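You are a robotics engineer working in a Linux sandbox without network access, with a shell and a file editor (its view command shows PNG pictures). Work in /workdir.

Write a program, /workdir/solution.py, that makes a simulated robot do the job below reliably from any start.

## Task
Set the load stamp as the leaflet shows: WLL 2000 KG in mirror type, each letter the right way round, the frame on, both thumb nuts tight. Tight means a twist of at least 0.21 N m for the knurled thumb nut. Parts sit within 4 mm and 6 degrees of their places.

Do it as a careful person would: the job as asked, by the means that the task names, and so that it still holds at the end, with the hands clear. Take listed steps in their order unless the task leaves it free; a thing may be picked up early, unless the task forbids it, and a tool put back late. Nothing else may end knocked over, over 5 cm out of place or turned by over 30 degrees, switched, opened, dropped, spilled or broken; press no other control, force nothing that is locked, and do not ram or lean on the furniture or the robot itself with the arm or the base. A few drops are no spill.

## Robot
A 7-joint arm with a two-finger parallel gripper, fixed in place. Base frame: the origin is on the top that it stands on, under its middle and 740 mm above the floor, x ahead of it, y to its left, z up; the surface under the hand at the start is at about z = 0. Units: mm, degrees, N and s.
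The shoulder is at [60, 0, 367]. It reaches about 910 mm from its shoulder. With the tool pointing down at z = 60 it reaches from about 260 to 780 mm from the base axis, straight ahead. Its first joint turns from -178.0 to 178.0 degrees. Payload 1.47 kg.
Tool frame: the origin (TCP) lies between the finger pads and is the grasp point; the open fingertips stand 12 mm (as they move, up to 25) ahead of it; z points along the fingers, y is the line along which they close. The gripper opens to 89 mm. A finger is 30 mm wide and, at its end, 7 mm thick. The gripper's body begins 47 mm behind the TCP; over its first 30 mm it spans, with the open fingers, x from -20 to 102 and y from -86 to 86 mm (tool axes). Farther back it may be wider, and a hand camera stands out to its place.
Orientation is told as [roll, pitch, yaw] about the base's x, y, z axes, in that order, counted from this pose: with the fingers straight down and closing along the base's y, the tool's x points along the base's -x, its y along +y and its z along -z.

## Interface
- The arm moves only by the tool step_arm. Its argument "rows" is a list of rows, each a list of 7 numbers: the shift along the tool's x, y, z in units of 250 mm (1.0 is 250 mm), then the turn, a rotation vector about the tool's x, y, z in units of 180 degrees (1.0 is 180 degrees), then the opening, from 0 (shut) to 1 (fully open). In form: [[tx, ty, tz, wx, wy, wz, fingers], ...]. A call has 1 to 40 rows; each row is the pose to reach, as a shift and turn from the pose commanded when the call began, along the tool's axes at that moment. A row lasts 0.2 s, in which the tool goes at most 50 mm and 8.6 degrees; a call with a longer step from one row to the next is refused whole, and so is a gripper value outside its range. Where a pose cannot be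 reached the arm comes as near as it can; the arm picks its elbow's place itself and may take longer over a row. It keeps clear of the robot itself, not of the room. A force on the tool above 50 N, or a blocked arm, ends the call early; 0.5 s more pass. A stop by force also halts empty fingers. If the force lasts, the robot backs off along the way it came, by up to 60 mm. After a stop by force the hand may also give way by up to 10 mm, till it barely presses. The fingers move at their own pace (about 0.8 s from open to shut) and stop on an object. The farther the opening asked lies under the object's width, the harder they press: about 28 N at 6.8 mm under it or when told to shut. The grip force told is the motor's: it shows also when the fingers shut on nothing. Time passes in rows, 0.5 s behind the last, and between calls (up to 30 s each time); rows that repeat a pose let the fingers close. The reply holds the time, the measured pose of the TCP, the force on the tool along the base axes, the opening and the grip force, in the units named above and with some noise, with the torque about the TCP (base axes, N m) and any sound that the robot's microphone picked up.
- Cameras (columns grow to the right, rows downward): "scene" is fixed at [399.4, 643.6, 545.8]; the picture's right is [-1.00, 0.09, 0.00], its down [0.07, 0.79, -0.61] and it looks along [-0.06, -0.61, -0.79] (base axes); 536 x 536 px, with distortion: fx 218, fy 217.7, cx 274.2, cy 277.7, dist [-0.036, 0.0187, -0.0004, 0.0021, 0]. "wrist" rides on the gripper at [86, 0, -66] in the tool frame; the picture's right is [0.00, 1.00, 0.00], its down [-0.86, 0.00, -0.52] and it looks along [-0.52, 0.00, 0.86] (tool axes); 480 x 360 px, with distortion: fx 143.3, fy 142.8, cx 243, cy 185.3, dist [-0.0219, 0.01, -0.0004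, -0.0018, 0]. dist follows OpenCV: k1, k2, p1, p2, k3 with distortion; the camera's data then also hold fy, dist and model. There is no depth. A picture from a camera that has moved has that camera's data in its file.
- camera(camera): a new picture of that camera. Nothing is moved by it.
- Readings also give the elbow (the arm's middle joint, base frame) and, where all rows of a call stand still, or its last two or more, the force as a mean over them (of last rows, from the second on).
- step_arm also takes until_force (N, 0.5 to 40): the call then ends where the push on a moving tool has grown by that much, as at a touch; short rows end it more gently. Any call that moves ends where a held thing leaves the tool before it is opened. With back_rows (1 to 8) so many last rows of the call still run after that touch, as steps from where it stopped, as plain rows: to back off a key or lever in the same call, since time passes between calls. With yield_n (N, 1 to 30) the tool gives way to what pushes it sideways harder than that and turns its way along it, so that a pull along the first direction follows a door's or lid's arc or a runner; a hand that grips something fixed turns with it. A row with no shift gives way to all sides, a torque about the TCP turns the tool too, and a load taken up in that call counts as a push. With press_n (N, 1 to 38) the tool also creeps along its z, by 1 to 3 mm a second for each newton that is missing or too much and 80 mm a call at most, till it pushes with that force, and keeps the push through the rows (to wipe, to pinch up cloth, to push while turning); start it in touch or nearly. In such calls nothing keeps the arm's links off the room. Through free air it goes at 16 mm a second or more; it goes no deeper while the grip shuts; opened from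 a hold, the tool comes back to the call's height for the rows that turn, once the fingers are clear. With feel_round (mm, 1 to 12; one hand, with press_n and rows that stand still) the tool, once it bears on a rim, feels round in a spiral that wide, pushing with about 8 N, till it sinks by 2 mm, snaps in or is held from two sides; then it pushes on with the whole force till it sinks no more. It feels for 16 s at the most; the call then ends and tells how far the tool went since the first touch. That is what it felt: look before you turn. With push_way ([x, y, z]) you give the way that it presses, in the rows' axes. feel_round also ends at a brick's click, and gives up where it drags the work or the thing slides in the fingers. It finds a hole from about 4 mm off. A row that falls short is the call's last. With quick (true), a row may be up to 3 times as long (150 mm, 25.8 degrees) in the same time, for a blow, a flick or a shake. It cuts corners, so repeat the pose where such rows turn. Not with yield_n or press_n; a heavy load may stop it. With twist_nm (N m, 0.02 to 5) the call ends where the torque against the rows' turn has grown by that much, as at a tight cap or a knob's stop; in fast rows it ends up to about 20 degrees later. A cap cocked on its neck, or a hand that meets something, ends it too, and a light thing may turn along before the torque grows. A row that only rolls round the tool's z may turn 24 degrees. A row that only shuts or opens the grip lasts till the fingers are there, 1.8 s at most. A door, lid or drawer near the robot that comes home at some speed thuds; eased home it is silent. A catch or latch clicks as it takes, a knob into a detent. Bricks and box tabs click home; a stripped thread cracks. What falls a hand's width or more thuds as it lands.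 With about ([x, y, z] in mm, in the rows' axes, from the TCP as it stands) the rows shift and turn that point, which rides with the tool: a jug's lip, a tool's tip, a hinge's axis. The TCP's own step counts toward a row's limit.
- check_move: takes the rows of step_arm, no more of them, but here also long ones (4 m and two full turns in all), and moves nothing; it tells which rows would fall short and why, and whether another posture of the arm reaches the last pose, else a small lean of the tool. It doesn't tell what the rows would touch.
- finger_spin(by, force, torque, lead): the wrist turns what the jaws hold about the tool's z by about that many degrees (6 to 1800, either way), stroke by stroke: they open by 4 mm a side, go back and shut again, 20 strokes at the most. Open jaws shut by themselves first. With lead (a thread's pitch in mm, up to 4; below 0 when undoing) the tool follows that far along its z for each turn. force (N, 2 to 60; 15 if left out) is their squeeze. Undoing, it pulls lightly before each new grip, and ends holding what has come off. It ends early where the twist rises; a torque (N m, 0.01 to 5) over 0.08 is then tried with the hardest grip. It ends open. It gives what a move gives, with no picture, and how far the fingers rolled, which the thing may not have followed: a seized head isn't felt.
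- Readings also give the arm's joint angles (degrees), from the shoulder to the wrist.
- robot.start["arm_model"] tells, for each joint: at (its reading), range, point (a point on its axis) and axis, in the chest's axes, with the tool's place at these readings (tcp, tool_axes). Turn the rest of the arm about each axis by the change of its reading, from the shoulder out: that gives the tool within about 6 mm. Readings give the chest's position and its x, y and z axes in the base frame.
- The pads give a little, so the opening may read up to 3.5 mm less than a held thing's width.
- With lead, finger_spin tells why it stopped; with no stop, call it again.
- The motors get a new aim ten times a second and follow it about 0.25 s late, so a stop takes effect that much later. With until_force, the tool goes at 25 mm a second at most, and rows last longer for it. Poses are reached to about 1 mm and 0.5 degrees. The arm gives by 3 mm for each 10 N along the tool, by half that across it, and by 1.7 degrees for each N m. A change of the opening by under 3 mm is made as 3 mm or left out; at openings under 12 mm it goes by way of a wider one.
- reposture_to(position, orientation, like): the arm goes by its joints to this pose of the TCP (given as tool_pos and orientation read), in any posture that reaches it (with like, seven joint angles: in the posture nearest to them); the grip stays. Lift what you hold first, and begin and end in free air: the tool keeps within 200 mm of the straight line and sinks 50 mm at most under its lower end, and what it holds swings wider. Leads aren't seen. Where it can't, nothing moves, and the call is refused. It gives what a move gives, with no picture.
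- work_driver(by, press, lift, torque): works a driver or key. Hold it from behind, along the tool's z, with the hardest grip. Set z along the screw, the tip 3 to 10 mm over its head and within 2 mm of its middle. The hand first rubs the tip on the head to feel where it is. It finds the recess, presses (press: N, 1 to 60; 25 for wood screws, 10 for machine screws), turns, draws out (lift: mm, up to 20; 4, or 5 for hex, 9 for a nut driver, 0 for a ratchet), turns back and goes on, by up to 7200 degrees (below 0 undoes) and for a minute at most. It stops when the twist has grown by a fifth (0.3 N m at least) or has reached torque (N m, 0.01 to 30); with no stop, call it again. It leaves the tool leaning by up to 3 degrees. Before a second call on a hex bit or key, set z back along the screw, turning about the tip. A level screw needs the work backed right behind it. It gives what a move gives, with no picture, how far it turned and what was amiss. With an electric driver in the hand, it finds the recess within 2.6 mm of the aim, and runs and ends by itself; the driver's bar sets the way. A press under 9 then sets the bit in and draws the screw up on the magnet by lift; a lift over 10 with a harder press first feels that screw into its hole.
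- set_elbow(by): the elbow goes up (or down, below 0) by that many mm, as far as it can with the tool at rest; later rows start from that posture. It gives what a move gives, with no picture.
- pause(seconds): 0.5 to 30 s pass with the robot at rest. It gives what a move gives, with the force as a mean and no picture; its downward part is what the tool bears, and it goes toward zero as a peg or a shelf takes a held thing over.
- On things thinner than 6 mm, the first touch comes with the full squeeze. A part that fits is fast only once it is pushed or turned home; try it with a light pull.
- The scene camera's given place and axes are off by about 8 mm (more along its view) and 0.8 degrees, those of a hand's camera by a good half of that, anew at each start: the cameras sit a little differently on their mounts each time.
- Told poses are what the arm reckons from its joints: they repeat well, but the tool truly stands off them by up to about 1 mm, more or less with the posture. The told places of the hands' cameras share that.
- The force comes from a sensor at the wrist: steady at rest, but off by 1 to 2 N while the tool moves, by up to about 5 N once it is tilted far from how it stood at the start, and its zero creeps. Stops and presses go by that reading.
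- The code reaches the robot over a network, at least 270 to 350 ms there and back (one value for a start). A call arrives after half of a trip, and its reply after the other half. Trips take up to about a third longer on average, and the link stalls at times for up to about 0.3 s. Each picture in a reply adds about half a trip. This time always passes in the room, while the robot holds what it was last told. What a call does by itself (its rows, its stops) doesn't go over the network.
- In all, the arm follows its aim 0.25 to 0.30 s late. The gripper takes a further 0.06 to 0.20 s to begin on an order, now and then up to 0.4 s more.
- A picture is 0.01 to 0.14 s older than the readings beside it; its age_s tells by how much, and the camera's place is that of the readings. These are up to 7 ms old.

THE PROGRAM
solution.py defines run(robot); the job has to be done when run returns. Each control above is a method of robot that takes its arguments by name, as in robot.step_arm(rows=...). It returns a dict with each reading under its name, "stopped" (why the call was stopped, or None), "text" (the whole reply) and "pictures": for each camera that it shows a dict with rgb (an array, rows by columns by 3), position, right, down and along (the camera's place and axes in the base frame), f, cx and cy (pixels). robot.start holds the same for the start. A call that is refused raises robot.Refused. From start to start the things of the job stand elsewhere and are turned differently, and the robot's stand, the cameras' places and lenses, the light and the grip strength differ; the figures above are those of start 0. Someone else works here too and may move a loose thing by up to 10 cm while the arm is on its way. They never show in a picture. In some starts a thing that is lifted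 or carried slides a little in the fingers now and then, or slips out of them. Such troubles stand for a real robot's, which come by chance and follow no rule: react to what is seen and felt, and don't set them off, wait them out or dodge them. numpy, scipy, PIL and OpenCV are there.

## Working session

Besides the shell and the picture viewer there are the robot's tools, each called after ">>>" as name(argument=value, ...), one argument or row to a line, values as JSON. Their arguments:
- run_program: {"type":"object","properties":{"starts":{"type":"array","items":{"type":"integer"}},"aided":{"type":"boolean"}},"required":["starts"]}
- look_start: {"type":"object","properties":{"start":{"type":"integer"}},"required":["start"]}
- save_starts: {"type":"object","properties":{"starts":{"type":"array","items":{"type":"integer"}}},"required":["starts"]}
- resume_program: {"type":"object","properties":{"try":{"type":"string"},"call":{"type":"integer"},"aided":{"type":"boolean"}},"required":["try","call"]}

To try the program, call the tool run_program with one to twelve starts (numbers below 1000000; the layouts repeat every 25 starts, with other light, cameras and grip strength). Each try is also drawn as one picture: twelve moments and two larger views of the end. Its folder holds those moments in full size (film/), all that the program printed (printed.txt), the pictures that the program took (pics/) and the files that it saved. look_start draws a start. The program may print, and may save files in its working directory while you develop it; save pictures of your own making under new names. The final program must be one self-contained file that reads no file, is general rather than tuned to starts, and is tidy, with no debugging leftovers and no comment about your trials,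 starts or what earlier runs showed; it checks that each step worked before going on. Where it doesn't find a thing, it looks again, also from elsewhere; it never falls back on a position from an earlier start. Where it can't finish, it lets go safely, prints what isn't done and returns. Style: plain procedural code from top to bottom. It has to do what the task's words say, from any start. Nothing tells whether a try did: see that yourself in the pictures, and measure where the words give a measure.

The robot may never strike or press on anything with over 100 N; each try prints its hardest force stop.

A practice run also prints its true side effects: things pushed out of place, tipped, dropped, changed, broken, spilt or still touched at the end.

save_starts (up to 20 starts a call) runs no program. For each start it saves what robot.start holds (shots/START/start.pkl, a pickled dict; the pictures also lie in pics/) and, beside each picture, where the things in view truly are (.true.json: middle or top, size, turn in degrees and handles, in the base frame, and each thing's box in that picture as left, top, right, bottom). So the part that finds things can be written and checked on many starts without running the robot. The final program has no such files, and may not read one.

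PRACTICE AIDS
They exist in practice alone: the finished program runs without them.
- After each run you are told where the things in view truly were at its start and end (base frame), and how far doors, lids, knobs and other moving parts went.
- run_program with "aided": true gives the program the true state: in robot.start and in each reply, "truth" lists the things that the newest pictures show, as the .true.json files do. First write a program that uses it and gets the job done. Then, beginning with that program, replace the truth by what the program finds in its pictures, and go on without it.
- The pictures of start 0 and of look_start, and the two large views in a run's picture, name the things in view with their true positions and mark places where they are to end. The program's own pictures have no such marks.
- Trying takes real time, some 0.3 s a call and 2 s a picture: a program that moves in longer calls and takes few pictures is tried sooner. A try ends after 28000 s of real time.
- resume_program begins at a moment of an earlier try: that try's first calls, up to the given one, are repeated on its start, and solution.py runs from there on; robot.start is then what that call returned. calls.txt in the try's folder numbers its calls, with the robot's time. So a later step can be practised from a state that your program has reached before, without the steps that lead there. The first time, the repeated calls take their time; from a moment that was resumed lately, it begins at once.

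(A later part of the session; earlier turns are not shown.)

```bash
cd /workdir && cat src/10_head.py src/20_arm.py
```

```text
"""Sets the load stamp: WLL 2000 KG in mirror type, the frame on, both thumb nuts tight.

Units are mm, degrees and N. A pose is a 4 x 4 matrix in the base frame. A thing is a dict with its
kind and its pose. The holder's x runs along its pocket towards the W and its y along its handle.
A block's x runs along the line, its y towards the letter's head and its z from foot to face.
"""
import itertools
from types import SimpleNamespace

import cv2
import numpy as np
from scipy.ndimage import gaussian_filter1d
from scipy.optimize import least_squares
from scipy.spatial.transform import Rotation

X, Y, Z = np.eye(3)

# The line, in the order in which the leaflet sets it, and the sizes of the parts.
LINE = ["W", "L", "L", "blank", "2", "0", "0", "0", "KG"]
WIDTH = {"W": 26, "L": 16, "blank": 12, "2": 18, "0": 19, "KG": 32, "4": 20, "T": 20}
FLANGE, FLANGE_TOP, BODY, BODY_TOP, FACE, BLANK_TOP = 30, 6.3, 22, 28.5, 30.5, 22
HOLDER_TOP, POCKET_FLOOR, POCKET_END, STUD_AT, STUD_TOP = 22.6, 16.6, 89, 129, 44
FRAME_WIDTH, FRAME_THICK, REST_TOP = 46, 5, 21
NUT_WIDTH, NUT_HEIGHT, NUT_PITCH = 28, 13, 1.25
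BOARD_TOP = 9

# The hand: its opening, and how far the fingertips stand ahead of the TCP at each opening.
WIDE = 88.8
TIP_AHEAD = ([0, 12, 22, 30, 46, 55, 70, WIDE], [25.0, 25.4, 25.2, 25.0, 23.6, 22.1, 18.5, 12.5])
DOWN = np.diag([-1.0, 1.0, -1.0, 1.0])

arm = SimpleNamespace()
world = SimpleNamespace()


class Trouble(Exception):
    """A step did not work out."""


# ---------------------------------------------------------------- geometry

def shift(*v):
    pose = np.eye(4)
    pose[:3, 3] = np.hstack(v)
    return pose


def turn(axis, degrees):
    pose = np.eye(4)
    pose[:3, :3] = Rotation.from_rotvec(np.asarray(axis, float) * degrees, degrees=True).as_matrix()
    return pose


def flat(x, y, yaw, z=0.0):
    return shift(x, y, z) @ turn(Z, yaw)


def inv(pose):
    return np.linalg.inv(pose)


def at(pose):
    return pose[..., :3, 3]


def apply(pose, points):
    return np.asarray(points, float) @ np.swapaxes(pose[..., :3, :3], -1, -2) + pose[..., None, :3, 3]


def rotvec(pose):
    return Rotation.from_matrix(pose[..., :3, :3]).as_rotvec(degrees=True)


def yaw_of(pose):
    return np.degrees(np.arctan2(pose[1, 0], pose[0, 0]))


def lean_of(pose, up=Z):
    """Angle between the pose's z and the given direction."""
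    return np.degrees(np.arccos(np.clip(pose[..., :3, 2] @ up, -1, 1)))


def length(v):
    return np.linalg.norm(v, axis=-1)


def unit(v):
    return v / np.maximum(length(v)[..., None], 1e-9)


def tip(opening):
    return np.interp(opening, *TIP_AHEAD)


# ---------------------------------------------------------------- what takes up room

def spans(*limits):
    """Boxes from rows of (x0, x1, y0, y1, z0, z1): their poses and half sizes."""
    limits = np.array(limits, float).reshape(-1, 3, 2)
    return np.array([shift(middle) for middle in limits.mean(2)]), np.ptp(limits, axis=2) / 2


def joined(*sets):
    return np.concatenate([s[0] for s in sets], -3), np.concatenate([s[1] for s in sets])


def moved(pose, boxes):
    return pose[..., None, :, :] @ boxes[0], boxes[1]


def top_of(kind):
    return {"blank": BLANK_TOP, "nut": NUT_HEIGHT}.get(kind, FACE)


def shape(kind):
    """The boxes that a thing fills, in its own frame."""
    if kind in WIDTH:
        w = WIDTH[kind] / 2
        return spans((-w, w, -BODY / 2, BODY / 2, FLANGE_TOP, top_of(kind)),
                     (-w, w, -FLANGE / 2, FLANGE / 2, 0, FLANGE_TOP))
    if kind == "nut":
        core = spans((-13, 13, -13, 13, 0, NUT_HEIGHT))
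        return joined(*[moved(turn(Z, a), (core[0], core[1] * [1.06, 0.45, 1])) for a in (0, 45, 90, 135)])
    if kind == "leaflet":
        sheet = moved(shift(0, -96, 0) @ turn(X, -25), spans((-212, 212, -3, 3, 0, 297)))
        return joined(sheet, spans((-212, 212, -30, 98, 0, 130), (-212, 212, 0, 70, 130, 210)))
    return spans(*{
        "holder": [(-150, 150, -28, 28, 0, HOLDER_TOP), (-5, 5, 28, 56, 5, 16), (-11, 11, 54, 126, 0, 22),
                   (-133, -125, -4, 4, 0, STUD_TOP), (125, 133, -4, 4, 0, STUD_TOP)],
        "frame": [(-146, 146, -FRAME_WIDTH / 2, FRAME_WIDTH / 2, 0, FRAME_THICK)],
        "rest": [(-135, 135, -30, 30, 0, 7), (-116, -100, -30, 30, 0, REST_TOP), (100, 116, -30, 30, 0, REST_TOP)],
        "board": [(-85, 85, -120, 120, 0, BOARD_TOP), (-85, 85, 111, 120, 0, 21)],
        "unknown": [(-20, 20, -20, 20, 0, 40)],
        "table": [(-2000, 2000, -2000, 2000, -50, 0)],
        "stand": [(-139, 139, -122, 222, 70, 101), (-112, 112, -46, 46, 0, 70), (-46, 46, -112, 112, 0, 70),
                  (-92, 92, -92, 92, 0, 70), (-160, -60, 115, 215, 100, 1200), (-5, 125, -65, 65, 100, 420)],
    }[kind])


def fingers(opening):
    y, z = opening / 2, tip(opening)
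    return spans((-15.5, 15.5, y, y + 8, z - 6, z), (-15.5, 15.5, -y - 8, -y, z - 6, z),
                 (-16, 16, y, y + 13, z - 40, z - 6), (-16, 16, -y - 13, -y, z - 40, z - 6))


def palm(opening):
    """The hand behind the fingers: links, body, camera, bracket and wrist."""
    y, z = opening / 2, tip(opening)
    return spans((-18, 18, -y - 22, y + 22, -60, z - 38), (-18, 18, -50 - 0.82 * y, 50 + 0.82 * y, -100, -47),
                 (-30, 30, -52, 52, -140, -47), (66, 108, -18, 18, -92, -52), (30, 80, -8, 8, -125, -70),
                 (-42, 42, -52, 52, -290, -140))


def obstacles(without=()):
    things = [t for t in world.things if not any(t is other for other in without)]
    return joined(shape("table"), shape("stand"), *[moved(t["pose"], shape(t["kind"])) for t in things])


def clearance(boxes, others, enough=30.0):
    """For each set of boxes, its least gap to the other boxes, by separating axes."""
    poses, halves = boxes[0].reshape(-1, len(boxes[1]), 4, 4), boxes[1]
    middles = np.einsum("bji,nabj->nabi", others[0][:, :3, :3], at(poses)[:, :, None] - at(others[0]))
    rough = length(np.maximum(abs(middles) - others[1], 0)) - length(halves)[:, None]
    n, a, b = np.nonzero(rough < enough)
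    own = np.swapaxes(others[0][b, :3, :3], 1, 2) @ poses[n, a, :3, :3]
    edges = np.swapaxes(own, 1, 2)
    crossed = np.cross(np.eye(3)[None, :, None], edges[:, None]).reshape(-1, 9, 3)
    axes = np.concatenate([np.broadcast_to(np.eye(3), edges.shape), edges, unit(crossed)], 1)
    gaps = (abs(axes @ middles[n, a, b, :, None]) - abs(axes) @ others[1][b, :, None]
            - abs(axes @ own) @ halves[a, :, None])[..., 0]
    gaps[:, 6:][length(crossed) < 1e-4] = -np.inf
    least = np.full(len(poses), enough)
    np.minimum.at(least, n, gaps.max(1))
    return least


# ---------------------------------------------------------------- the arm's joints

def learn_arm(robot):
    start, model = robot.start, robot.start["arm_model"]
    chest = shift(start["chest position"])
    chest[:3, :3] = np.transpose(start["chest axes"])
    arm.robot, arm.held, arm.opening = robot, None, WIDE
    arm.zero, arm.limits = np.array(model["at"]), np.array(model["range"])
    arm.axes = unit(np.array(model["axis"]) @ chest[:3, :3].T)
    arm.points = apply(chest, model["point"])
    arm.tool = chest @ shift(model["tcp"])
    arm.tool[:3, :3] = Rotation.from_matrix(chest[:3, :3] @ np.transpose(model["tool_axes"])).as_matrix()
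    note(start, True)


def forward(joints):
    """For rows of joint angles: the tool's poses, the joints' axes and points on them."""
    angles = np.radians(joints - arm.zero)[..., None, None]
    rot, pos = np.tile(np.eye(3), (len(joints), 1, 1)), np.zeros((len(joints), 3))
    axes, points = [], []
    for j in range(7):
        cross = np.cross(np.eye(3), arm.axes[j])
        axes.append(rot @ arm.axes[j])
        points.append(rot @ arm.points[j] + pos)
        rot = rot @ (np.eye(3) + np.sin(angles[:, j]) * cross + (1 - np.cos(angles[:, j])) * (cross @ cross))
        pos = points[-1] - rot @ arm.points[j]
    poses = np.tile(np.eye(4), (len(joints), 1, 1))
    poses[:, :3, :3], poses[:, :3, 3] = rot, pos
    return poses @ arm.tool, np.stack(axes, 1), np.stack(points, 1)


def solve_joints(goals, joints, rounds=30, settle=0.0):
    """Works rows of joint angles towards the goals; also tells which rows got there."""
    low, high = arm.limits[:, 0] + 7, arm.limits[:, 1] - 7
    low[3] = 36
    joints = np.clip(joints, low, high)
    for k in range(rounds + 1):
        poses, axes, points = forward(joints)
        miss = np.hstack([(at(goals) - at(poses)) / 300, np.radians(rotvec(goals @ inv(poses)))])
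        if k == rounds:
            return joints, length(miss) < 0.002
        jac = np.concatenate([np.cross(axes, at(poses)[:, None] - points) / 300, axes], 2)
        wish = -np.radians(joints) * [0, 0, 1, 0, 0.1, 0, 0.1] * (settle if k < rounds - 8 else 0)
        miss = miss * np.minimum(1, 0.5 / (length(miss)[:, None] + 1e-9)) - np.einsum("nj,njk->nk", wish, jac)
        jac = jac * np.where((joints <= low) | (joints >= high), 0.2, 1)[..., None]
        step = np.linalg.solve(np.swapaxes(jac, 1, 2) @ jac + 2e-4 * np.eye(6), miss[..., None])
        step = (jac @ step)[..., 0] + wish
        joints = np.clip(joints + np.degrees(np.clip(step, -0.5, 0.5)), low, high)


def limb(start, way, reach, radius):
    side = unit(np.cross(way, [0.02, 0.01, 1]))
    poses = np.tile(np.eye(4), (len(start), 1, 1, 1))
    poses[:, 0, :3] = np.stack([side, np.cross(way, side), way, start + way * reach / 2], 2)
    return poses, np.array([[radius, radius, reach / 2]])


def arm_room(joints, others):
    """How far the wrist and forearm keep from the other boxes in each posture."""
    _, axes, points = forward(joints)
    return clearance(limb(points[:, 4] + 42 * axes[:, 4], -axes[:, 4], 380, 50), others)


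def postures(goals, others):
    """The easiest clear posture for each tool pose, and its awkwardness (infinite if there is none)."""
    goals = np.array(goals).reshape(-1, 4, 4)
    wrists = at(goals) - 200 * goals[:, :3, 2] - arm.points[0]
    seeds = np.array([[0, 20, 0, 120, 0, 30, 0], [-40, 30, 50, 130, -60, 40, 0], [40, 30, -50, 130, 60, 40, 0],
                      [0, 20, 0, 140, 0, -40, 0], [0, 30, 0, 130, 100, 50, 0], [0, 30, 0, 130, -100, 50, 0]], float)
    joints = np.repeat(seeds[None], len(goals), 0)
    joints[..., 0] += np.degrees(np.arctan2(wrists[:, 1], wrists[:, 0]))[:, None]
    joints, goals = joints.reshape(-1, 7), np.repeat(goals, len(seeds), 0)
    rest = inv(forward(joints)[0]) @ goals
    joints[:, 6] = np.degrees(np.arctan2(rest[:, 1, 0] - rest[:, 0, 1], rest[:, 0, 0] + rest[:, 1, 1]))
    joints, good = solve_joints(goals, joints, settle=0.2)
    cost = (joints / [1e3, 1e3, 50, 1e3, 90, 1e3, 250]) ** 2
    cost = cost.sum(1) + np.clip(2 - abs(joints[..., None] - arm.limits).min((1, 2)) / 10, 0, 2)
    cost += np.clip(3 - joints[:, 3] / 20, 0, 2)
    good[good] = arm_room(joints[good], others) > 8
    cost = np.where(good, cost, np.inf).reshape(-1, len(seeds))
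    return joints.reshape(-1, len(seeds), 7)[np.arange(len(cost)), cost.argmin(1)], cost.min(1)


# ---------------------------------------------------------------- moving

def note(reply, anew=False):
    """Takes in the readings of a reply, and keeps the pose that is commanded in step with them."""
    arm.reply = reply
    arm.joints = np.array(reply["joint angles"], float)
    arm.pose = shift(reply["tool_pos"])
    arm.pose[:3, :3] = Rotation.from_euler("xyz", reply["orientation"], degrees=True).as_matrix()
    arm.pose = arm.pose @ DOWN
    arm.force = np.array(reply.get("mean force", reply["wrist_force"]), float)
    if anew:
        arm.aim = arm.pose.copy()
    return reply


def rows_to(poses, pace, spin=8.0):
    """Rows that lead through the poses in steps of at most pace mm and spin degrees."""
    rows, last = [], arm.aim
    for pose in poses:
        way, swing = at(pose) - at(last), rotvec(pose @ inv(last))
        count = int(max(1, np.ceil(length(way) / pace), np.ceil(length(swing) / spin)))
        for part in np.arange(1, count + 1) / count:
            step = turn(swing, part) @ last
            step[:3, 3] = at(last) + part * way
            step = inv(arm.aim) @ step
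            rows.append([*(at(step) / 250).tolist(), *(rotvec(step) / 180).tolist(), arm.opening / WIDE])
        last = pose
    return rows


def move(*poses, pace=30.0, spin=8.0, rest=0, **how):
    """Moves the tool in straight lines through the poses; tells whether it was stopped on the way."""
    rows = rows_to(poses, pace, spin)
    if len(rows) + rest > 40:
        rows = rows_to(poses, pace * len(rows) / (39 - rest - len(poses)), 8.0)
    reply = arm.robot.step_arm(rows=rows + rows[-1:] * rest, **how)
    arm.aim = poses[-1].copy()
    note(reply, bool(reply["stopped"]) or "press_n" in how)
    return bool(reply["stopped"])


def grip(opening):
    arm.opening = float(np.clip(opening, 0, WIDE))
    move(arm.aim, rest=2)
    return arm.reply["opening"]


def load_boxes():
    """The hand and what it holds, in the tool's frame."""
    width = arm.reply["opening"]
    boxes = joined(fingers(width), palm(width))
    return joined(boxes, moved(inv(arm.hold), shape(arm.held["kind"]))) if arm.held else boxes


def way_is_clear(stations, others):
    """Whether the joints can run straight through these postures with room to spare."""
    joints = np.vstack([np.linspace(a, b, int(abs(b - a).max() / 2.5) + 2) for a, b in zip(stations, stations[1:])])
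    poses = forward(joints)[0]
    room = np.minimum(clearance(moved(poses, load_boxes()), others), arm_room(joints, others))
    from_ends = np.minimum(abs(joints - joints[0]).max(1) / 2 + room[0], abs(joints - joints[-1]).max(1) / 2 + room[-1])
    return bool((room >= np.minimum(22, from_ends - 3)).all())


def hops(first, last):
    """Splits a run of the joints into pieces along which the tool keeps near a straight line."""
    path = at(forward(np.linspace(first, last, 9))[0])
    bulge = length(path - np.linspace(path[0], path[-1], 9)).max()
    if bulge < 130 and path[:, 2].min() > min(path[0, 2], path[-1, 2]) - 30 and abs(last - first).max() < 170:
        return [last]
    return hops(first, (first + last) / 2) + hops((first + last) / 2, last)


def travel(goal, joints=None):
    """Takes the tool through free air to a pose, by the lowest way that is clear."""
    others = obstacles([arm.held])
    if joints is None:
        (joints,), (cost,) = postures(goal, others)
        if cost == np.inf:
            raise Trouble("a pose is out of reach")
    for lift, rise in itertools.product((0, 0.35, 0.7, 1), (0, 40, 100, 180, 280)):
        ends = np.array([arm.joints, joints])
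        if rise:
            ends = solve_joints(shift(0, 0, rise) @ forward(ends)[0], ends, 12)[0]
        tucked = ends + lift * ([0, -15, 0, 115, 0, 80, 0] - ends) * [0, 1, 1, 1, 1, 1, 0]
        stations = [arm.joints, *([ends[0]] if rise else []), *(tucked if lift else []), *([ends[1]] if rise else []), joints]
        if way_is_clear(stations, others):
            break
    else:
        raise Trouble("no clear way leads to a pose")
    stops = [stop for a, b in zip(stations, stations[1:]) for stop in hops(a, b)]
    for stop in stops:
        pose = goal if stop is stops[-1] else forward(stop[None])[0][0]
        angles = Rotation.from_matrix((pose @ DOWN)[:3, :3]).as_euler("xyz", degrees=True)
        try:
            reply = arm.robot.reposture_to(position=at(pose).tolist(), orientation=angles.tolist(), like=stop.tolist())
        except arm.robot.Refused as refusal:
            raise Trouble(f"the arm refuses a posture ({refusal})")
        note(reply, True)
        if reply["stopped"] or length(at(arm.pose) - at(pose)) > 8:
            raise Trouble(f"a move ended early ({reply['stopped']})")
```

```bash
cd /workdir && for f in dev/off.py dev/truth.py dev/cam.py dev/base.py dev/dims1.py tmp/v.py; do echo "=== $f"; cat $f; done
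```

```text
=== dev/off.py
import glob,pickle,sys,time
sys.path.insert(0,'/workdir/dev')
for f in sorted(glob.glob('/workdir/src/*.py')): exec(compile(open(f).read(),f,'exec'))
from truth import things as true_things
np.set_printoptions(suppress=True,precision=2,linewidth=170)
KIND={'letter w block':'W','letter l block':'L','blank block':'blank','figure two block':'2','zero block':'0','kilogram block':'KG','figure four block':'4','letter t block':'T','knurled thumb nut':'nut','clamp frame':'frame','type holder':'holder','frame rest':'rest','type board':'board','leaflet':'leaflet'}
def from_truth(T):
    out=[]
    for t in T:
        k=KIND[t['name']]; P=flat(*t['centre'][:2],t['yaw'],t['foot_top_z'][0])
        if k=='holder': P=P@shift(0,-48.3,0)
        out.append(dict(kind=k,pose=P,tilt=t['tilt'],true=t))
    H=[t for t in out if t['kind']=='holder'][0]['pose']
    if not any(t['kind']=='leaflet' for t in out): out.append(dict(kind='leaflet',pose=H@shift(20,300,0),tilt=0))
    return out
def fake(i):
    learn_arm(SimpleNamespace(start=pickle.load(open(f'/workdir/shots/{i%25}/start.pkl','rb'))))
=== dev/truth.py
import json,numpy as np
def things(i):
    th={}
    for c in ('scene','wrist'):
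        for t in json.load(open(f'/workdir/shots/{i%25}/pics/000_{c}.true.json'))['things']: th[(t['name'],tuple(t['centre']))]=t
    return list(th.values())
=== dev/cam.py
import numpy as np, cv2, pickle
def project(c,P):
    P=np.asarray(P,float); d=P-np.asarray(c['position'])
    z=d@np.asarray(c['along']); x=d@np.asarray(c['right'])/z; y=d@np.asarray(c['down'])/z
    k1,k2,p1,p2,k3=c['dist']; r2=x*x+y*y; f=1+k1*r2+k2*r2*r2+k3*r2**3
    xd=x*f+2*p1*x*y+p2*(r2+2*x*x); yd=y*f+p1*(r2+2*y*y)+2*p2*x*y
    return np.stack([c['f']*xd+c['cx'],c['fy']*yd+c['cy']],-1)
def rays(c,uv):
    K=np.array([[c['f'],0,c['cx']],[0,c['fy'],c['cy']],[0,0,1]])
    n=cv2.undistortPoints(np.asarray(uv,float).reshape(-1,1,2),K,np.asarray(c['dist'],float)).reshape(-1,2)
    d=n[:,:1]*np.asarray(c['right'])+n[:,1:]*np.asarray(c['down'])+np.asarray(c['along'])
    return d/np.linalg.norm(d,axis=1,keepdims=True)
def rectify(c,o,ex,ey,w,h,res):
    u,v=np.meshgrid((np.arange(int(w/res))+.5)*res-w/2,(np.arange(int(h/res))+.5)*res-h/2)
    P=np.asarray(o)+u[...,None]*np.asarray(ex)+v[...,None]*np.asarray(ey)
    m=project(c,P).astype(np.float32)
    return cv2.remap(c['rgb'],m[...,0],m[...,1],cv2.INTER_CUBIC)
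def load(f,cam='wrist'): return pickle.load(open(f,'rb'))['pictures'][cam]
def save(f,im): cv2.imwrite(f,np.ascontiguousarray(im[...,::-1]) if im.ndim==3 else im)
=== dev/base.py
import numpy as np, cv2, pickle, os, time
from scipy.spatial.transform import Rotation as Rot
R0 = np.diag([-1.0, 1.0, -1.0])
class S: pass
def rot_of(o): return Rot.from_euler('xyz', o, degrees=True).as_matrix() @ R0
def ori_of(R): return Rot.from_matrix(R @ R0).as_euler('xyz', degrees=True)
def unit(v): v=np.array(v,float); return v/np.linalg.norm(v)
def init(robot):
    S.robot=robot; S.last=robot.start
    S.p=np.array(robot.start['tool_pos'],float); S.R=rot_of(robot.start['orientation']); S.g=1.0; S.n=0
def rows_to(p,R,g,step=45,turn=8,hold=0):
    d=S.R.T@(np.array(p,float)-S.p); w=Rot.from_matrix(S.R.T@R).as_rotvec(degrees=True)
    n=int(max(1,np.ceil(np.linalg.norm(d)/step),np.ceil(np.linalg.norm(w)/turn)))
    rows=[[*(d*k/n/250),*(w*k/n/180),g] for k in range(1,n+1)]
    return [[float(x) for x in r] for r in rows+[rows[-1]]*hold]
def move(p,R=None,g=None,step=45,turn=8,hold=0,**kw):
    R=S.R if R is None else R; g=S.g if g is None else g
    r=S.robot.step_arm(rows=rows_to(p,R,g,step,turn,hold),**kw)
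    S.p=np.array(p,float); S.R=R; S.g=g; S.last=r
    if r['stopped']:
        print('STOP',r['stopped']); S.p=np.array(r['tool_pos'],float); S.R=rot_of(r['orientation'])
    return r
def snap(name='wrist'):
    r=S.robot.camera(camera=name); S.n+=1
    pickle.dump(r,open(f'snap{S.n:03d}.pkl','wb'))
    return r
CAM_P=np.array([86.,0,-66]); CAM_R=np.array([[0,1,0],[-.8554,0,-.518],[-.518,0,.8554]]).T
def tool_for_cam(pos,along,down):
    a=unit(along); d=unit(np.array(down)-a*np.dot(a,down)); r=np.cross(d,a)
    R=np.array([r,d,a]).T@CAM_R.T
    R=Rot.from_matrix(R).as_matrix()
    return np.array(pos)-R@CAM_P,R
def wrap(a): return (a+180)%360-180
def azim(p): return np.degrees(np.arctan2(p[1],p[0]-60))
def Rz(a): return Rot.from_euler('z',a,degrees=True).as_matrix()
def vert(yaw,tilt=0): return Rz(yaw)@R0@Rot.from_euler('y',tilt,degrees=True).as_matrix()
def yaw_of(R): return np.degrees(np.arctan2(-R[0,1],R[1,1]))
def path(poses,g=None):
    g=S.g if g is None else g
    for i in range(0,len(poses),40):
        ch=poses[i:i+40]
        rows=[[float(x) for x in (*(S.R.T@(p-S.p)/250),*(Rot.from_matrix(S.R.T@R).as_rotvec()/np.pi),g)] for p,R in ch]
        r=S.robot.step_arm(rows=rows+[rows[-1]]*(len(rows)<39)); S.p,S.R=ch[-1]; S.g=g; S.last=r
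        if r['stopped']:
            print('STOP',r['stopped']); S.p=np.array(r['tool_pos'],float); S.R=rot_of(r['orientation']); break
    return r
def goto(p,yaw,tilt=0,zs=130):
    p=np.array(p,float); p0=S.p.copy(); y0=yaw_of(S.R)
    t0=Rot.from_matrix(vert(y0).T@S.R).as_rotvec(degrees=True)[1]
    a0,a1=azim(p0),azim(p); f0,f1=wrap(y0-a0-180),wrap(yaw-a1-180)
    r0,r1=np.hypot(p0[0]-60,p0[1]),np.hypot(p[0]-60,p[1])
    keys=[(a0,r0,p0[2],f0,t0),(a0,r0,max(zs,p0[2]),f0,t0),(a1,r1,max(zs,p[2]),f1,tilt),(a1,r1,p[2],f1,tilt)]
    poses=[]
    for A,B in zip(keys,keys[1:]):
        A=np.array(A);B=np.array(B);d=B-A
        n=int(np.ceil(max(np.linalg.norm([np.radians(d[0])*max(A[1],B[1]),d[1],d[2]])/42,np.hypot(d[0]+d[3],d[4])/8)))
        for k in range(1,n+1):
            a,r,z,f,t=A+d*k/n
            poses.append((np.array([60+r*np.cos(np.radians(a)),r*np.sin(np.radians(a)),z]),vert(a+f+180,t)))
    for i in range(0,len(poses),20): r=path(poses[i:i+20])
    return r
=== dev/dims1.py
import sys,re; sys.path.insert(0,'dev')
from cam import *
from scipy.spatial.transform import Rotation as Rot
from scipy.optimize import least_squares
from scipy.ndimage import gaussian_filter1d
run='runs/005_start21'
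pics=[load(f'{run}/snap{n:03d}.pkl') for n in range(1,67)]
def corr(c,m):
    R=np.array([c['right'],c['down'],c['along']]).T; R=Rot.from_matrix(R).as_matrix()
    R2=R@Rot.from_rotvec(np.radians(m[3:])).as_matrix()
    return dict(c,position=c['position']+R@m[:3],right=R2[:,0],down=R2[:,1],along=R2[:,2])
def rect(n,out):
    # unit coords, normals
    P=[];N=[]
    for s in (1,-1):
        for a in np.linspace(-1,1,n[0]+2)[1:-1]: P.append((a,s));N.append((0,s*out))
        for a in np.linspace(-1,1,n[1]+2)[1:-1]: P.append((s,a));N.append((s*out,0))
    return np.array(P),np.array(N,float)
ro=rect((50,8),1); ri=rect((32,4),-1)
ang=np.radians(np.arange(0,360,20)); circ=np.stack([np.cos(ang),np.sin(ang)],1)
names='fx fy fa hx hy ha FL FW WL WW HX HR HL HW HZ bias FZ'.split()
x0=np.array([0,0,0,0,0,0, 101,355,-85, 251,347.8,-92, 146,23,92,11.5,133,4.5, 150,28,20, 0,26.])
def model(x):
    d=dict(zip(names,x[6:]))
    def w(P,N,x,y,a,z):
        R=Rot.from_euler('z',a,degrees=True).as_matrix()
        return np.c_[P,np.zeros(len(P))]@R.T+[x,y,z],np.c_[N,np.zeros(len(P))]@R.T
    Pf=np.vstack([ro[0]*[d['FL'],d['FW']],ri[0]*[d['WL'],d['WW']],circ*d['HR']+[d['HX'],0],circ*d['HR']-[d['HX'],0]]); Nf=np.vstack([ro[1],ri[1],-circ,-circ])
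    a,b=w(Pf,Nf,d['fx'],d['fy'],d['fa'],d['FZ']); c,e=w(ro[0]*[d['HL'],d['HW']],ro[1],d['hx'],d['hy'],d['ha'],d['HZ'])
    return np.vstack([a,c]),np.vstack([b,e]),np.r_[np.zeros(len(a)),np.ones(len(c))]
def measure(c,P,N,kind,rng,fine):
    uv=project(c,P); T=np.cross(N,[0,0,1]); t=project(c,P+T*.1)-uv; t/=np.linalg.norm(t,axis=1,keepdims=True)
    n=np.stack([t[:,1],-t[:,0]],1); n*=np.sign(((project(c,P+N*.1)-uv)*n).sum(1))[:,None]
    v=c['position']-P; dist=np.linalg.norm(v,axis=1)
    ok=(uv[:,0]>8)&(uv[:,0]<472)&(uv[:,1]>8)&(uv[:,1]<200)&((v@c['along'])<-0.35*dist)&(dist<260)
    if fine: ok&=((v*N).sum(1)<0)
    i=np.where(ok)[0]
    if not len(i): return i,uv[i],n[i]
    s=np.arange(-rng-4,rng+4.01,.25)
    m=(uv[i,None]+s[None,:,None]*n[i,None]).astype(np.float32)
    img=c['rgb'].astype(np.float32)
    prof=np.mean([cv2.remap(img,(m[...,0]+k*t[i,0:1]).astype(np.float32),(m[...,1]+k*t[i,1:2]).astype(np.float32),cv2.INTER_CUBIC) for k in (-1,0,1)],0)
    L=np.log(np.maximum(prof,0)+5); f=np.where(kind[i,None]==0,L[...,1]-L[...,0],L[...,2]-L[...,0])
    g=-gaussian_filter1d(f,4,axis=1,order=1)*4; k=g[:,16:-16].argmax(1)+16; r=np.arange(len(i))
    good=g[r,k]>0.07; off=s[k]
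    if fine:
        cin=prof[r,k-12]; cout=prof[r,k+12]; d=cin-cout
        w=np.arange(-12,13); a=((prof[r[:,None],k[:,None]+w]-cout[:,None])*d[:,None]).sum(2)/(d*d).sum(1)[:,None]
        off=off+(np.trapezoid(a,dx=.25,axis=1)-3); good&=np.linalg.norm(d,axis=1)>20
    return i[good],(uv[i]+off[:,None]*n[i])[good],n[i][good]
def solve(x,free,rng,fine):
    P,N,kind=model(x); obs=[(c,)+measure(corr(c,x[:6]),P,N,kind,rng,fine) for c in pics]; obs=[o for o in obs if len(o[1])>3]
    def res(y):
        z=x.copy(); z[free]=y; P,_,_=model(z)
        return np.concatenate([((project(corr(c,z[:6]),P[i])-uv)*n).sum(1)+z[21] for c,i,uv,n in obs])
    s=least_squares(res,x[free],loss='cauchy',f_scale=max(.3,rng/8),max_nfev=12); x=x.copy(); x[free]=s.x
    print(rng,len(s.fun),np.median(abs(s.fun)).round(3),x[:6].round(2),dict(zip(names,x[6:].round(2).tolist())))
    return x
if __name__=='__main__':
    x=x0
    for rng in (14,10,6): x=solve(x,list(range(12)),rng,False)
    x=solve(x,list(range(12))+[14,15,16,17,18,19,20],4,False)
    for _ in range(2): x=solve(x,list(range(12))+[14,15,16,17,18,19,20,21],2,True)
    np.save('tmp/x21.npy',x)
    x=solve(x,list(range(23)),2,True)
=== tmp/v.py
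import sys,re; sys.path.insert(0,'dev')
from dims1 import *
x=np.load('tmp/x21.npy'); C=[None]+[corr(c,x[:6]) for c in pics]
def axes(a): a=np.radians(a); return np.array([np.cos(a),np.sin(a),0]),np.array([-np.sin(a),np.cos(a),0])
hu,hv=axes(x[11]); hc=np.array([x[9],x[10],0]); Z=np.array([0,0,1.])
def tile(n,o,u,v,w,h,res=0.125,grid=5):
    a=rectify(C[n],o,u,-v,w,h,res).astype(float)
    im=np.clip((a/np.percentile(a,99.5))**0.8*255,0,255).astype(np.uint8)
    H,W=im.shape[:2]
    for i in range(-40,41):
        for j in range(-40,41):
            p=(int(round(W/2+i*grid/res-.5)),int(round(H/2+j*grid/res-.5)))
            if 0<=p[0]<W and 0<=p[1]<H: cv2.circle(im,p,1 if i or j else 3,(255,0,0) if i%2==0 and j%2==0 else (0,0,255),-1)
    cv2.putText(im,str(n),(3,15),0,0.5,(255,255,255),1); return im
def mont(t,k): 
    while len(t)%k: t.append(t[0]*0)
    save('tmp/a.png',np.vstack([np.hstack(t[r*k:r*k+k]) for r in range(len(t)//k)]))
```

```bash
cd /workdir && cat tmp/lay.txt | head -120; cat shots/0/pics/000_scene.true.json | head -60
```

```text
START 0 [249.2, 392.1, 314.1] [0.0, 0.0, 0.0] [56.5, -5.7, 7.5, 125.4, 0.9, 60.2, -116.5] scene [399.4 643.6 545.8] 218.0 143.3 (360, 480, 3) (536, 536, 3)
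    blank block [237.0, 501.0, 20.0] [12.0, 30.0, 22.0] -133.0 0 [9.0, 31.0] {}
    clamp frame [175.0, 276.0, 24.0] [292.0, 46.0, 5.0] -88.0 0 [21.0, 26.0] {}
    figure four block [349.0, 502.0, 24.0] [20.0, 30.0, 30.0] -78.0 0 [9.0, 40.0] {}
    figure two block [53.0, 245.0, 15.0] [18.0, 30.0, 30.0] 55.0 0 [0.0, 31.0] {}
    frame rest [175.0, 276.0, 11.0] [270.0, 60.0, 21.0] -88.0 0 [0.0, 21.0] {}
    kilogram block [259.0, 45.0, 24.0] [32.0, 30.0, 30.0] 95.0 0 [9.0, 40.0] {}
    knurled thumb nut [432.0, 393.0, 7.0] [28.0, 28.0, 13.0] -65.0 0 [0.0, 13.0] {}
    knurled thumb nut [492.0, 180.0, 7.0] [28.0, 28.0, 13.0] 51.0 0 [0.0, 13.0] {}
    letter l block [246.0, 255.0, 15.0] [16.0, 30.0, 30.0] 84.0 0 [0.0, 31.0] {}
    letter l block [491.0, 278.0, 15.0] [16.0, 30.0, 30.0] 84.0 0 [0.0, 31.0] {}
    letter w block [308.0, -47.0, 24.0] [26.0, 30.0, 30.0] -43.0 0 [9.0, 40.0] {}
    type board [290.0, 537.0, 11.0] [170.0, 240.0, 21.0] -84.0 0 [0.0, 21.0] {}
    type holder [373.0, 269.0, 22.0] [300.0, 154.0, 44.0] -90.0 0 [0.0, 44.0] {}
    zero block [259.0, 337.0, 15.0] [19.0, 30.0, 30.0] 101.0 0 [0.0, 31.0] {}
    zero block [285.0, -102.0, 24.0] [19.0, 30.0, 30.0] -51.0 0 [9.0, 40.0] {}
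    zero block [451.0, -19.0, 15.0] [19.0, 30.0, 30.0] -161.0 0 [0.0, 31.0] {}
START 1 [78.1, 494.2, 280.7] [0.0, 0.0, 0.0] [82.2, 7.4, 5.9, 115.9, -0.9, 56.7, -91.4] scene [397.5 645.5 705. ] 274.5 143.3 (360, 480, 3) (536, 536, 3)
    blank block [204.0, 692.0, 11.0] [12.0, 30.0, 22.0] 97.0 0 [0.0, 22.0] {}
    clamp frame [97.0, 340.0, 24.0] [292.0, 46.0, 5.0] -80.0 0 [21.0, 26.0] {}
    figure four block [368.0, 522.0, 24.0] [20.0, 30.0, 30.0] -79.0 0 [9.0, 40.0] {}
    figure two block [188.0, 268.0, 15.0] [18.0, 30.0, 30.0] 57.0 0 [0.0, 31.0] {}
    frame rest [97.0, 340.0, 11.0] [270.0, 60.0, 21.0] -80.0 0 [0.0, 21.0] {}
    kilogram block [346.0, 99.0, 24.0] [32.0, 30.0, 30.0] 43.0 0 [9.0, 40.0] {}
    knurled thumb nut [384.0, 174.0, 7.0] [28.0, 28.0, 13.0] -75.0 0 [0.0, 13.0] {}
    knurled thumb nut [452.0, 263.0, 7.0] [28.0, 28.0, 13.0] 98.0 0 [0.0, 13.0] {}
    letter l block [432.0, 319.0, 15.0] [16.0, 30.0, 30.0] -7.0 0 [0.0, 31.0] {}
    letter l block [454.0, 175.0, 15.0] [16.0, 30.0, 30.0] -118.0 0 [0.0, 31.0] {}
    letter w block [420.0, 47.0, 24.0] [26.0, 30.0, 30.0] 47.0 0 [9.0, 40.0] {}
    type board [310.0, 557.0, 11.0] [170.0, 240.0, 21.0] -86.0 0 [0.0, 21.0] {}
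    type holder [330.0, 288.0, 22.0] [300.0, 154.0, 44.0] -86.0 0 [0.0, 44.0] {}
    zero block [171.0, 407.0, 15.0] [19.0, 30.0, 30.0] -43.0 0 [0.0, 31.0] {}
    zero block [183.0, -20.0, 15.0] [19.0, 30.0, 30.0] 110.0 0 [0.0, 31.0] {}
    zero block [436.0, -77.0, 15.0] [19.0, 30.0, 30.0] 96.0 0 [0.0, 31.0] {}
START 2 [512.1, 81.2, 252.3] [0.0, 0.0, -0.1] [-69.6, 30.4, 86.7, 124.0, -35.9, 59.6, -143.2] scene [  52.5 -643.9  705.9] 245.7 143.3 (360, 480, 3) (536, 536, 3)
    blank block [459.0, 354.0, 11.0] [12.0, 30.0, 22.0] 67.0 0 [0.0, 22.0] {}
    clamp frame [294.0, 192.0, 24.0] [292.0, 46.0, 5.0] -134.0 0 [21.0, 26.0] {}
    figure four block [641.0, 188.0, 24.0] [20.0, 30.0, 30.0] -126.0 0 [9.0, 40.0] {}
    figure two block [542.0, 359.0, 20.0] [18.0, 30.0, 30.0] -108.0 22 [0.0, 41.0] {}
    kilogram block [429.0, -131.0, 15.0] [32.0, 30.0, 30.0] 45.0 0 [0.0, 31.0] {}
    knurled thumb nut [374.0, -60.0, 7.0] [28.0, 28.0, 13.0] -162.0 0 [0.0, 13.0] {}
    knurled thumb nut [453.0, 240.0, 7.0] [28.0, 28.0, 13.0] 141.0 0 [0.0, 13.0] {}
    leaflet [649.0, -110.0, 133.0] [420.0, 193.0, 265.0] -133.0 0 [0.0, 265.0] {}
    letter l block [368.0, 161.0, 15.0] [16.0, 30.0, 30.0] -162.0 0 [0.0, 31.0] {}
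    letter l block [629.0, 390.0, 19.0] [16.0, 30.0, 30.0] -42.0 21 [0.0, 39.0] {}
    letter w block [466.0, -84.0, 15.0] [26.0, 30.0, 30.0] 168.0 0 [0.0, 31.0] {}
    type board [627.0, 254.0, 11.0] [170.0, 240.0, 21.0] -133.0 0 [0.0, 21.0] {}
    type holder [444.0, 56.0, 22.0] [300.0, 154.0, 44.0] -133.0 0 [0.0, 44.0] {}
    zero block [118.0, -214.0, 15.0] [19.0, 30.0, 30.0] 61.0 0 [0.0, 31.0] {}
    zero block [312.0, -172.0, 24.0] [19.0, 30.0, 30.0] 112.0 0 [9.0, 40.0] {}
    zero block [677.0, 354.0, 15.0] [19.0, 30.0, 30.0] 49.0 0 [0.0, 31.0] {}
START 3 [247.2, 346.9, 349.7] [0.0, 0.0, 0.1] [53.0, -15.4, 7.9, 129.0, 2.2, 66.3, -120.3] scene [396.3 647.4 704.6] 229.7 143.3 (360, 480, 3) (536, 536, 3)
    blank block [73.0, 665.0, 11.0] [12.0, 30.0, 22.0] -64.0 0 [0.0, 22.0] {}
    clamp frame [-6.0, 401.0, 24.0] [292.0, 46.0, 5.0] -72.0 0 [21.0, 26.0] {}
    figure four block [313.0, 581.0, 24.0] [20.0, 30.0, 30.0] -85.0 0 [9.0, 40.0] {}
    figure two block [35.0, 623.0, 15.0] [18.0, 30.0, 30.0] -62.0 0 [0.0, 31.0] {}
    kilogram block [128.0, 437.0, 15.0] [32.0, 30.0, 30.0] -172.0 0 [0.0, 31.0] {}
    knurled thumb nut [273.0, 304.0, 7.0] [28.0, 28.0, 13.0] -90.0 0 [0.0, 13.0] {}
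    knurled thumb nut [297.0, 416.0, 7.0] [28.0, 28.0, 13.0] -67.0 0 [0.0, 13.0] {}
    leaflet [503.0, 344.0, 133.0] [420.0, 193.0, 265.0] -92.0 0 [0.0, 265.0] {}
    letter l block [363.0, 349.0, 15.0] [16.0, 30.0, 30.0] 104.0 0 [0.0, 31.0] {}
    letter l block [425.0, 715.0, 15.0] [16.0, 30.0, 30.0] 37.0 0 [0.0, 31.0] {}
    letter w block [362.0, 276.0, 15.0] [26.0, 30.0, 30.0] -77.0 0 [0.0, 31.0] {}
    type board [258.0, 95.0, 11.0] [170.0, 240.0, 21.0] -91.0 0 [0.0, 21.0] {}
    type holder [248.0, 353.0, 22.0] [300.0, 154.0, 44.0] -92.0 0 [0.0, 44.0] {}
    zero block [172.0, 751.0, 15.0] [19.0, 30.0, 30.0] 100.0 0 [0.0, 31.0] {}
    zero block [219.0, -70.0, 15.0] [19.0, 30.0, 30.0] 107.0 0 [0.0, 31.0] {}
    zero block [352.0, 177.0, 24.0] [19.0, 30.0, 30.0] -73.0 0 [9.0, 40.0] {}
START 4 [27.5, 361.5, 328.8] [0.0, 0.1, 0.0] [88.5, -20.8, 6.0, 137.2, 2.5, 63.4, -87.0] scene [397.8 496.  704.6] 198.3 143.3 (360, 480, 3) (536, 536, 3)
    blank block [102.0, 603.0, 11.0] [12.0, 30.0, 22.0] 72.0 0 [0.0, 22.0] {}
    clamp frame [117.0, 361.0, 24.0] [292.0, 46.0, 5.0] -73.0 0 [21.0, 26.0] {}
    figure two block [212.0, 480.0, 15.0] [18.0, 30.0, 30.0] -83.0 0 [0.0, 31.0] {}
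    frame rest [117.0, 361.0, 11.0] [270.0, 60.0, 21.0] -73.0 0 [0.0, 21.0] {}
    kilogram block [212.0, 416.0, 15.0] [32.0, 30.0, 30.0] 137.0 0 [0.0, 31.0] {}
    knurled thumb nut [369.0, 286.0, 7.0] [28.0, 28.0, 13.0] -94.0 0 [0.0, 13.0] {}
    knurled thumb nut [437.0, 521.0, 7.0] [28.0, 28.0, 13.0] -3.0 0 [0.0, 13.0] {}
    letter l block [468.0, 684.0, 8.0] [16.0, 30.0, 30.0] -179.0 90 [0.0, 16.0] {}
    letter l block [554.0, 120.0, 15.0] [16.0, 30.0, 30.0] 176.0 0 [0.0, 31.0] {}
    letter w block [439.0, 195.0, 24.0] [26.0, 30.0, 30.0] 145.0 0 [9.0, 40.0] {}
    type holder [337.0, 384.0, 22.0] [300.0, 154.0, 44.0] -84.0 0 [0.0, 44.0] {}
    zero block [402.0, 663.0, 24.0] [19.0, 30.0, 30.0] 23.0 0 [9.0, 40.0] {}
    zero block [457.0, 318.0, 15.0] [19.0, 30.0, 30.0] 15.0 0 [0.0, 31.0] {}
    zero block [459.0, 261.0, 15.0] [19.0, 30.0, 30.0] 103.0 0 [0.0, 31.0] {}
START 5 [452.5, -98.3, 350.7] [0.1, 0.0, 0.0] [-101.2, -50.4, 65.3, 123.4, 44.7, 85.3, 128.3] scene [ 223.2 -493.7  706.4] 277.5 143.3 (360, 480, 3) (536, 536, 3)
    blank block [589.0, 228.0, 20.0] [12.0, 30.0, 22.0] 24.0 0 [9.0, 31.0] {}
    clamp frame [272.0, 163.0, 24.0] [292.0, 46.0, 5.0] -109.0 0 [21.0, 26.0] {}
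    figure two block [710.0, 92.0, 15.0] [18.0, 30.0, 30.0] 166.0 0 [0.0, 31.0] {}
    kilogram block [267.0, -134.0, 24.0] [32.0, 30.0, 30.0] 37.0 0 [9.0, 40.0] {}
    knurled thumb nut [361.0, -57.0, 7.0] [28.0, 28.0, 13.0] -114.0 0 [0.0, 13.0] {}
    knurled thumb nut [603.0, 61.0, 7.0] [28.0, 28.0, 13.0] -137.0 0 [0.0, 13.0] {}
    leaflet [584.0, -156.0, 133.0] [420.0, 193.0, 265.0] -134.0 0 [0.0, 265.0] {}
    letter l block [226.0, -81.0, 24.0] [16.0, 30.0, 30.0] 84.0 0 [9.0, 40.0] {}
    letter l block [483.0, -71.0, 15.0] [16.0, 30.0, 30.0] 179.0 0 [0.0, 31.0] {}
    letter t block [229.0, -258.0, 24.0] [22.0, 30.0, 30.0] -141.0 0 [9.0, 40.0] {}
    letter w block [276.0, -208.0, 24.0] [26.0, 30.0, 30.0] 84.0 0 [9.0, 40.0] {}
    type board [218.0, -190.0, 11.0] [170.0, 240.0, 21.0] -135.0 0 [0.0, 21.0] {}
    type holder [398.0, 7.0, 22.0] [300.0, 154.0, 44.0] -134.0 0 [0.0, 44.0] {}
    zero block [153.0, -233.0, 24.0] [19.0, 30.0, 30.0] -11.0 0 [9.0, 40.0] {}
    zero block [187.0, -102.0, 24.0] [19.0, 30.0, 30.0] -138.0 0 [9.0, 40.0] {}
    zero block [491.0, 426.0, 13.0] [19.0, 30.0, 30.0] -160.0 101 [-4.0, 31.0] {}
START 6 [244.7, 368.6, 245.3] [0.0, 0.0, 0.0] [57.9, -4.5, 5.5, 136.4, 0.6, 48.1, -117.1] scene [ 222.1 -494.3  705.5] 226.8 143.3 (360, 480, 3) (536, 536, 3)
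    blank block [464.0, 513.0, 6.0] [12.0, 30.0, 22.0] 98.0 90 [0.0, 12.0] {}
    clamp frame [123.0, 333.0, 24.0] [292.0, 46.0, 5.0] -107.0 0 [21.0, 26.0] {}
    figure four block [438.0, 574.0, 24.0] [20.0, 30.0, 30.0] -84.0 0 [9.0, 40.0] {}
    figure two block [315.0, 751.0, 15.0] [18.0, 30.0, 30.0] 160.0 0 [0.0, 31.0] {}
    frame rest [123.0, 333.0, 11.0] [270.0, 60.0, 21.0] -107.0 0 [0.0, 21.0] {}
    kilogram block [337.0, 96.0, 24.0] [32.0, 30.0, 30.0] -105.0 0 [9.0, 40.0] {}
    knurled thumb nut [463.0, 394.0, 7.0] [28.0, 28.0, 13.0] -103.0 0 [0.0, 13.0] {}
    knurled thumb nut [495.0, 283.0, 7.0] [28.0, 28.0, 13.0] -169.0 0 [0.0, 13.0] {}
    letter l block [229.0, 491.0, 15.0] [16.0, 30.0, 30.0] -3.0 0 [0.0, 31.0] {}
    letter l block [309.0, 41.0, 24.0] [16.0, 30.0, 30.0] 59.0 0 [9.0, 40.0] {}
    letter w block [418.0, -68.0, 15.0] [26.0, 30.0, 30.0] -99.0 0 [0.0, 31.0] {}
    type board [383.0, 615.0, 11.0] [170.0, 240.0, 21.0] -91.0 0 [0.0, 21.0] {}
    type holder [382.0, 343.0, 22.0] [300.0, 154.0, 44.0] -93.0 0 [0.0, 44.0] {}
    zero block [246.0, 382.0, 15.0] [19.0, 30.0, 30.0] 135.0 0 [0.0, 31.0] {}
    zero block [375.0, 185.0, 10.0] [19.0, 30.0, 30.0] 104.0 90 [0.0, 19.0] {}
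    zero block [465.0, 622.0, 24.0] [19.0, 30.0, 30.0] 9.0 0 [9.0, 40.0] {}
START 7 [479.7, -234.5, 253.9] [0.0, 0.0, 0.0] [-30.2, 7.0, 1.1, 121.2, -0.2, 51.8, 151.0] scene [400.6 641.5 547.9] 266.4 143.3 (360, 480, 3) (536, 536, 3)
    blank block [630.0, -157.0, 11.0] [12.0, 30.0, 22.0] -94.0 0 [0.0, 22.0] {}
    clamp frame [692.0, -100.0, 24.0] [292.0, 46.0, 5.0] 128.0 0 [21.0, 26.0] {}
{"time_s": 0.0, "things": [{"name": "letter w block", "centre": [308.0, -47.0, 24.0], "size": [26.0, 30.0, 30.0], "yaw": -43.0, "tilt": 0, "foot_top_z": [9.0, 40.0], "box": [278, 212, 288, 224]}, {"name": "letter l block", "centre": [246.0, 255.0, 15.0], "size": [16.0, 30.0, 30.0], "yaw": 84.0, "tilt": 0, "foot_top_z": [0.0, 31.0], "box": [308, 276, 319, 285]}, {"name": "letter l block", "centre": [491.0, 278.0, 15.0], "size": [16.0, 30.0, 30.0], "yaw": 84.0, "tilt": 0, "foot_top_z": [0.0, 31.0], "box": [228, 288, 239, 298]}, {"name": "blank block", "centre": [237.0, 501.0, 20.0], "size": [12.0, 30.0, 22.0], "yaw": -133.0, "tilt": 0, "foot_top_z": [9.0, 31.0], "box": [330, 355, 344, 368]}, {"name": "figure two block", "centre": [53.0, 245.0, 15.0], "size": [18.0, 30.0, 30.0], "yaw": 55.0, "tilt": 0, "foot_top_z": [0.0, 31.0], "box": [366, 268, 379, 280]}, {"name": "zero block", "centre": [451.0, -19.0, 15.0], "size": [19.0, 30.0, 30.0], "yaw": -161.0, "tilt": 0, "foot_top_z": [0.0, 31.0], "box": [242, 222, 250, 233]}, {"name": "zero block", "centre": [259.0, 337.0, 15.0], "size": [19.0, 30.0, 30.0], "yaw": 101.0, "tilt": 0, "foot_top_z": [0.0, 31.0], "box": [308, 298, 320, 310]}, {"name": "zero block", "centre": [285.0, -102.0, 24.0], "size": [19.0, 30.0, 30.0], "yaw": -51.0, "tilt": 0, "foot_top_z": [9.0, 40.0], "box": [283, 204, 291, 214]}, {"name": "kilogram block", "centre": [259.0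, 45.0, 24.0], "size": [32.0, 30.0, 30.0], "yaw": 95.0, "tilt": 0, "foot_top_z": [9.0, 40.0], "box": [294, 227, 304, 239]}, {"name": "clamp frame", "centre": [175.0, 276.0, 24.0], "size": [292.0, 46.0, 5.0], "yaw": -88.0, "tilt": 0, "foot_top_z": [21.0, 26.0], "box": [319, 247, 364, 329]}, {"name": "knurled thumb nut", "centre": [432.0, 393.0, 7.0], "size": [28.0, 28.0, 13.0], "yaw": -65.0, "tilt": 0, "foot_top_z": [0.0, 13.0], "box": [248, 323, 259, 334]}, {"name": "knurled thumb nut", "centre": [492.0, 180.0, 7.0], "size": [28.0, 28.0, 13.0], "yaw": 51.0, "tilt": 0, "foot_top_z": [0.0, 13.0], "box": [229, 264, 238, 273]}, {"name": "figure four block", "centre": [349.0, 502.0, 24.0], "size": [20.0, 30.0, 30.0], "yaw": -78.0, "tilt": 0, "foot_top_z": [9.0, 40.0], "box": [283, 359, 298, 373]}, {"name": "type holder", "centre": [373.0, 269.0, 22.0], "size": [300.0, 154.0, 44.0], "yaw": -90.0, "tilt": 0, "foot_top_z": [0.0, 44.0], "box": [247, 248, 307, 335]}, {"name": "frame rest", "centre": [175.0, 276.0, 11.0], "size": [270.0, 60.0, 21.0], "yaw": -88.0, "tilt": 0, "foot_top_z": [0.0, 21.0], "box": [317, 254, 361, 329]}, {"name": "type board", "centre": [290.0, 537.0, 11.0], "size": [170.0, 240.0, 21.0], "yaw": -84.0, "tilt": 0, "foot_top_z": [0.0, 21.0], "box": [261, 337, 384, 436]}]}
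```

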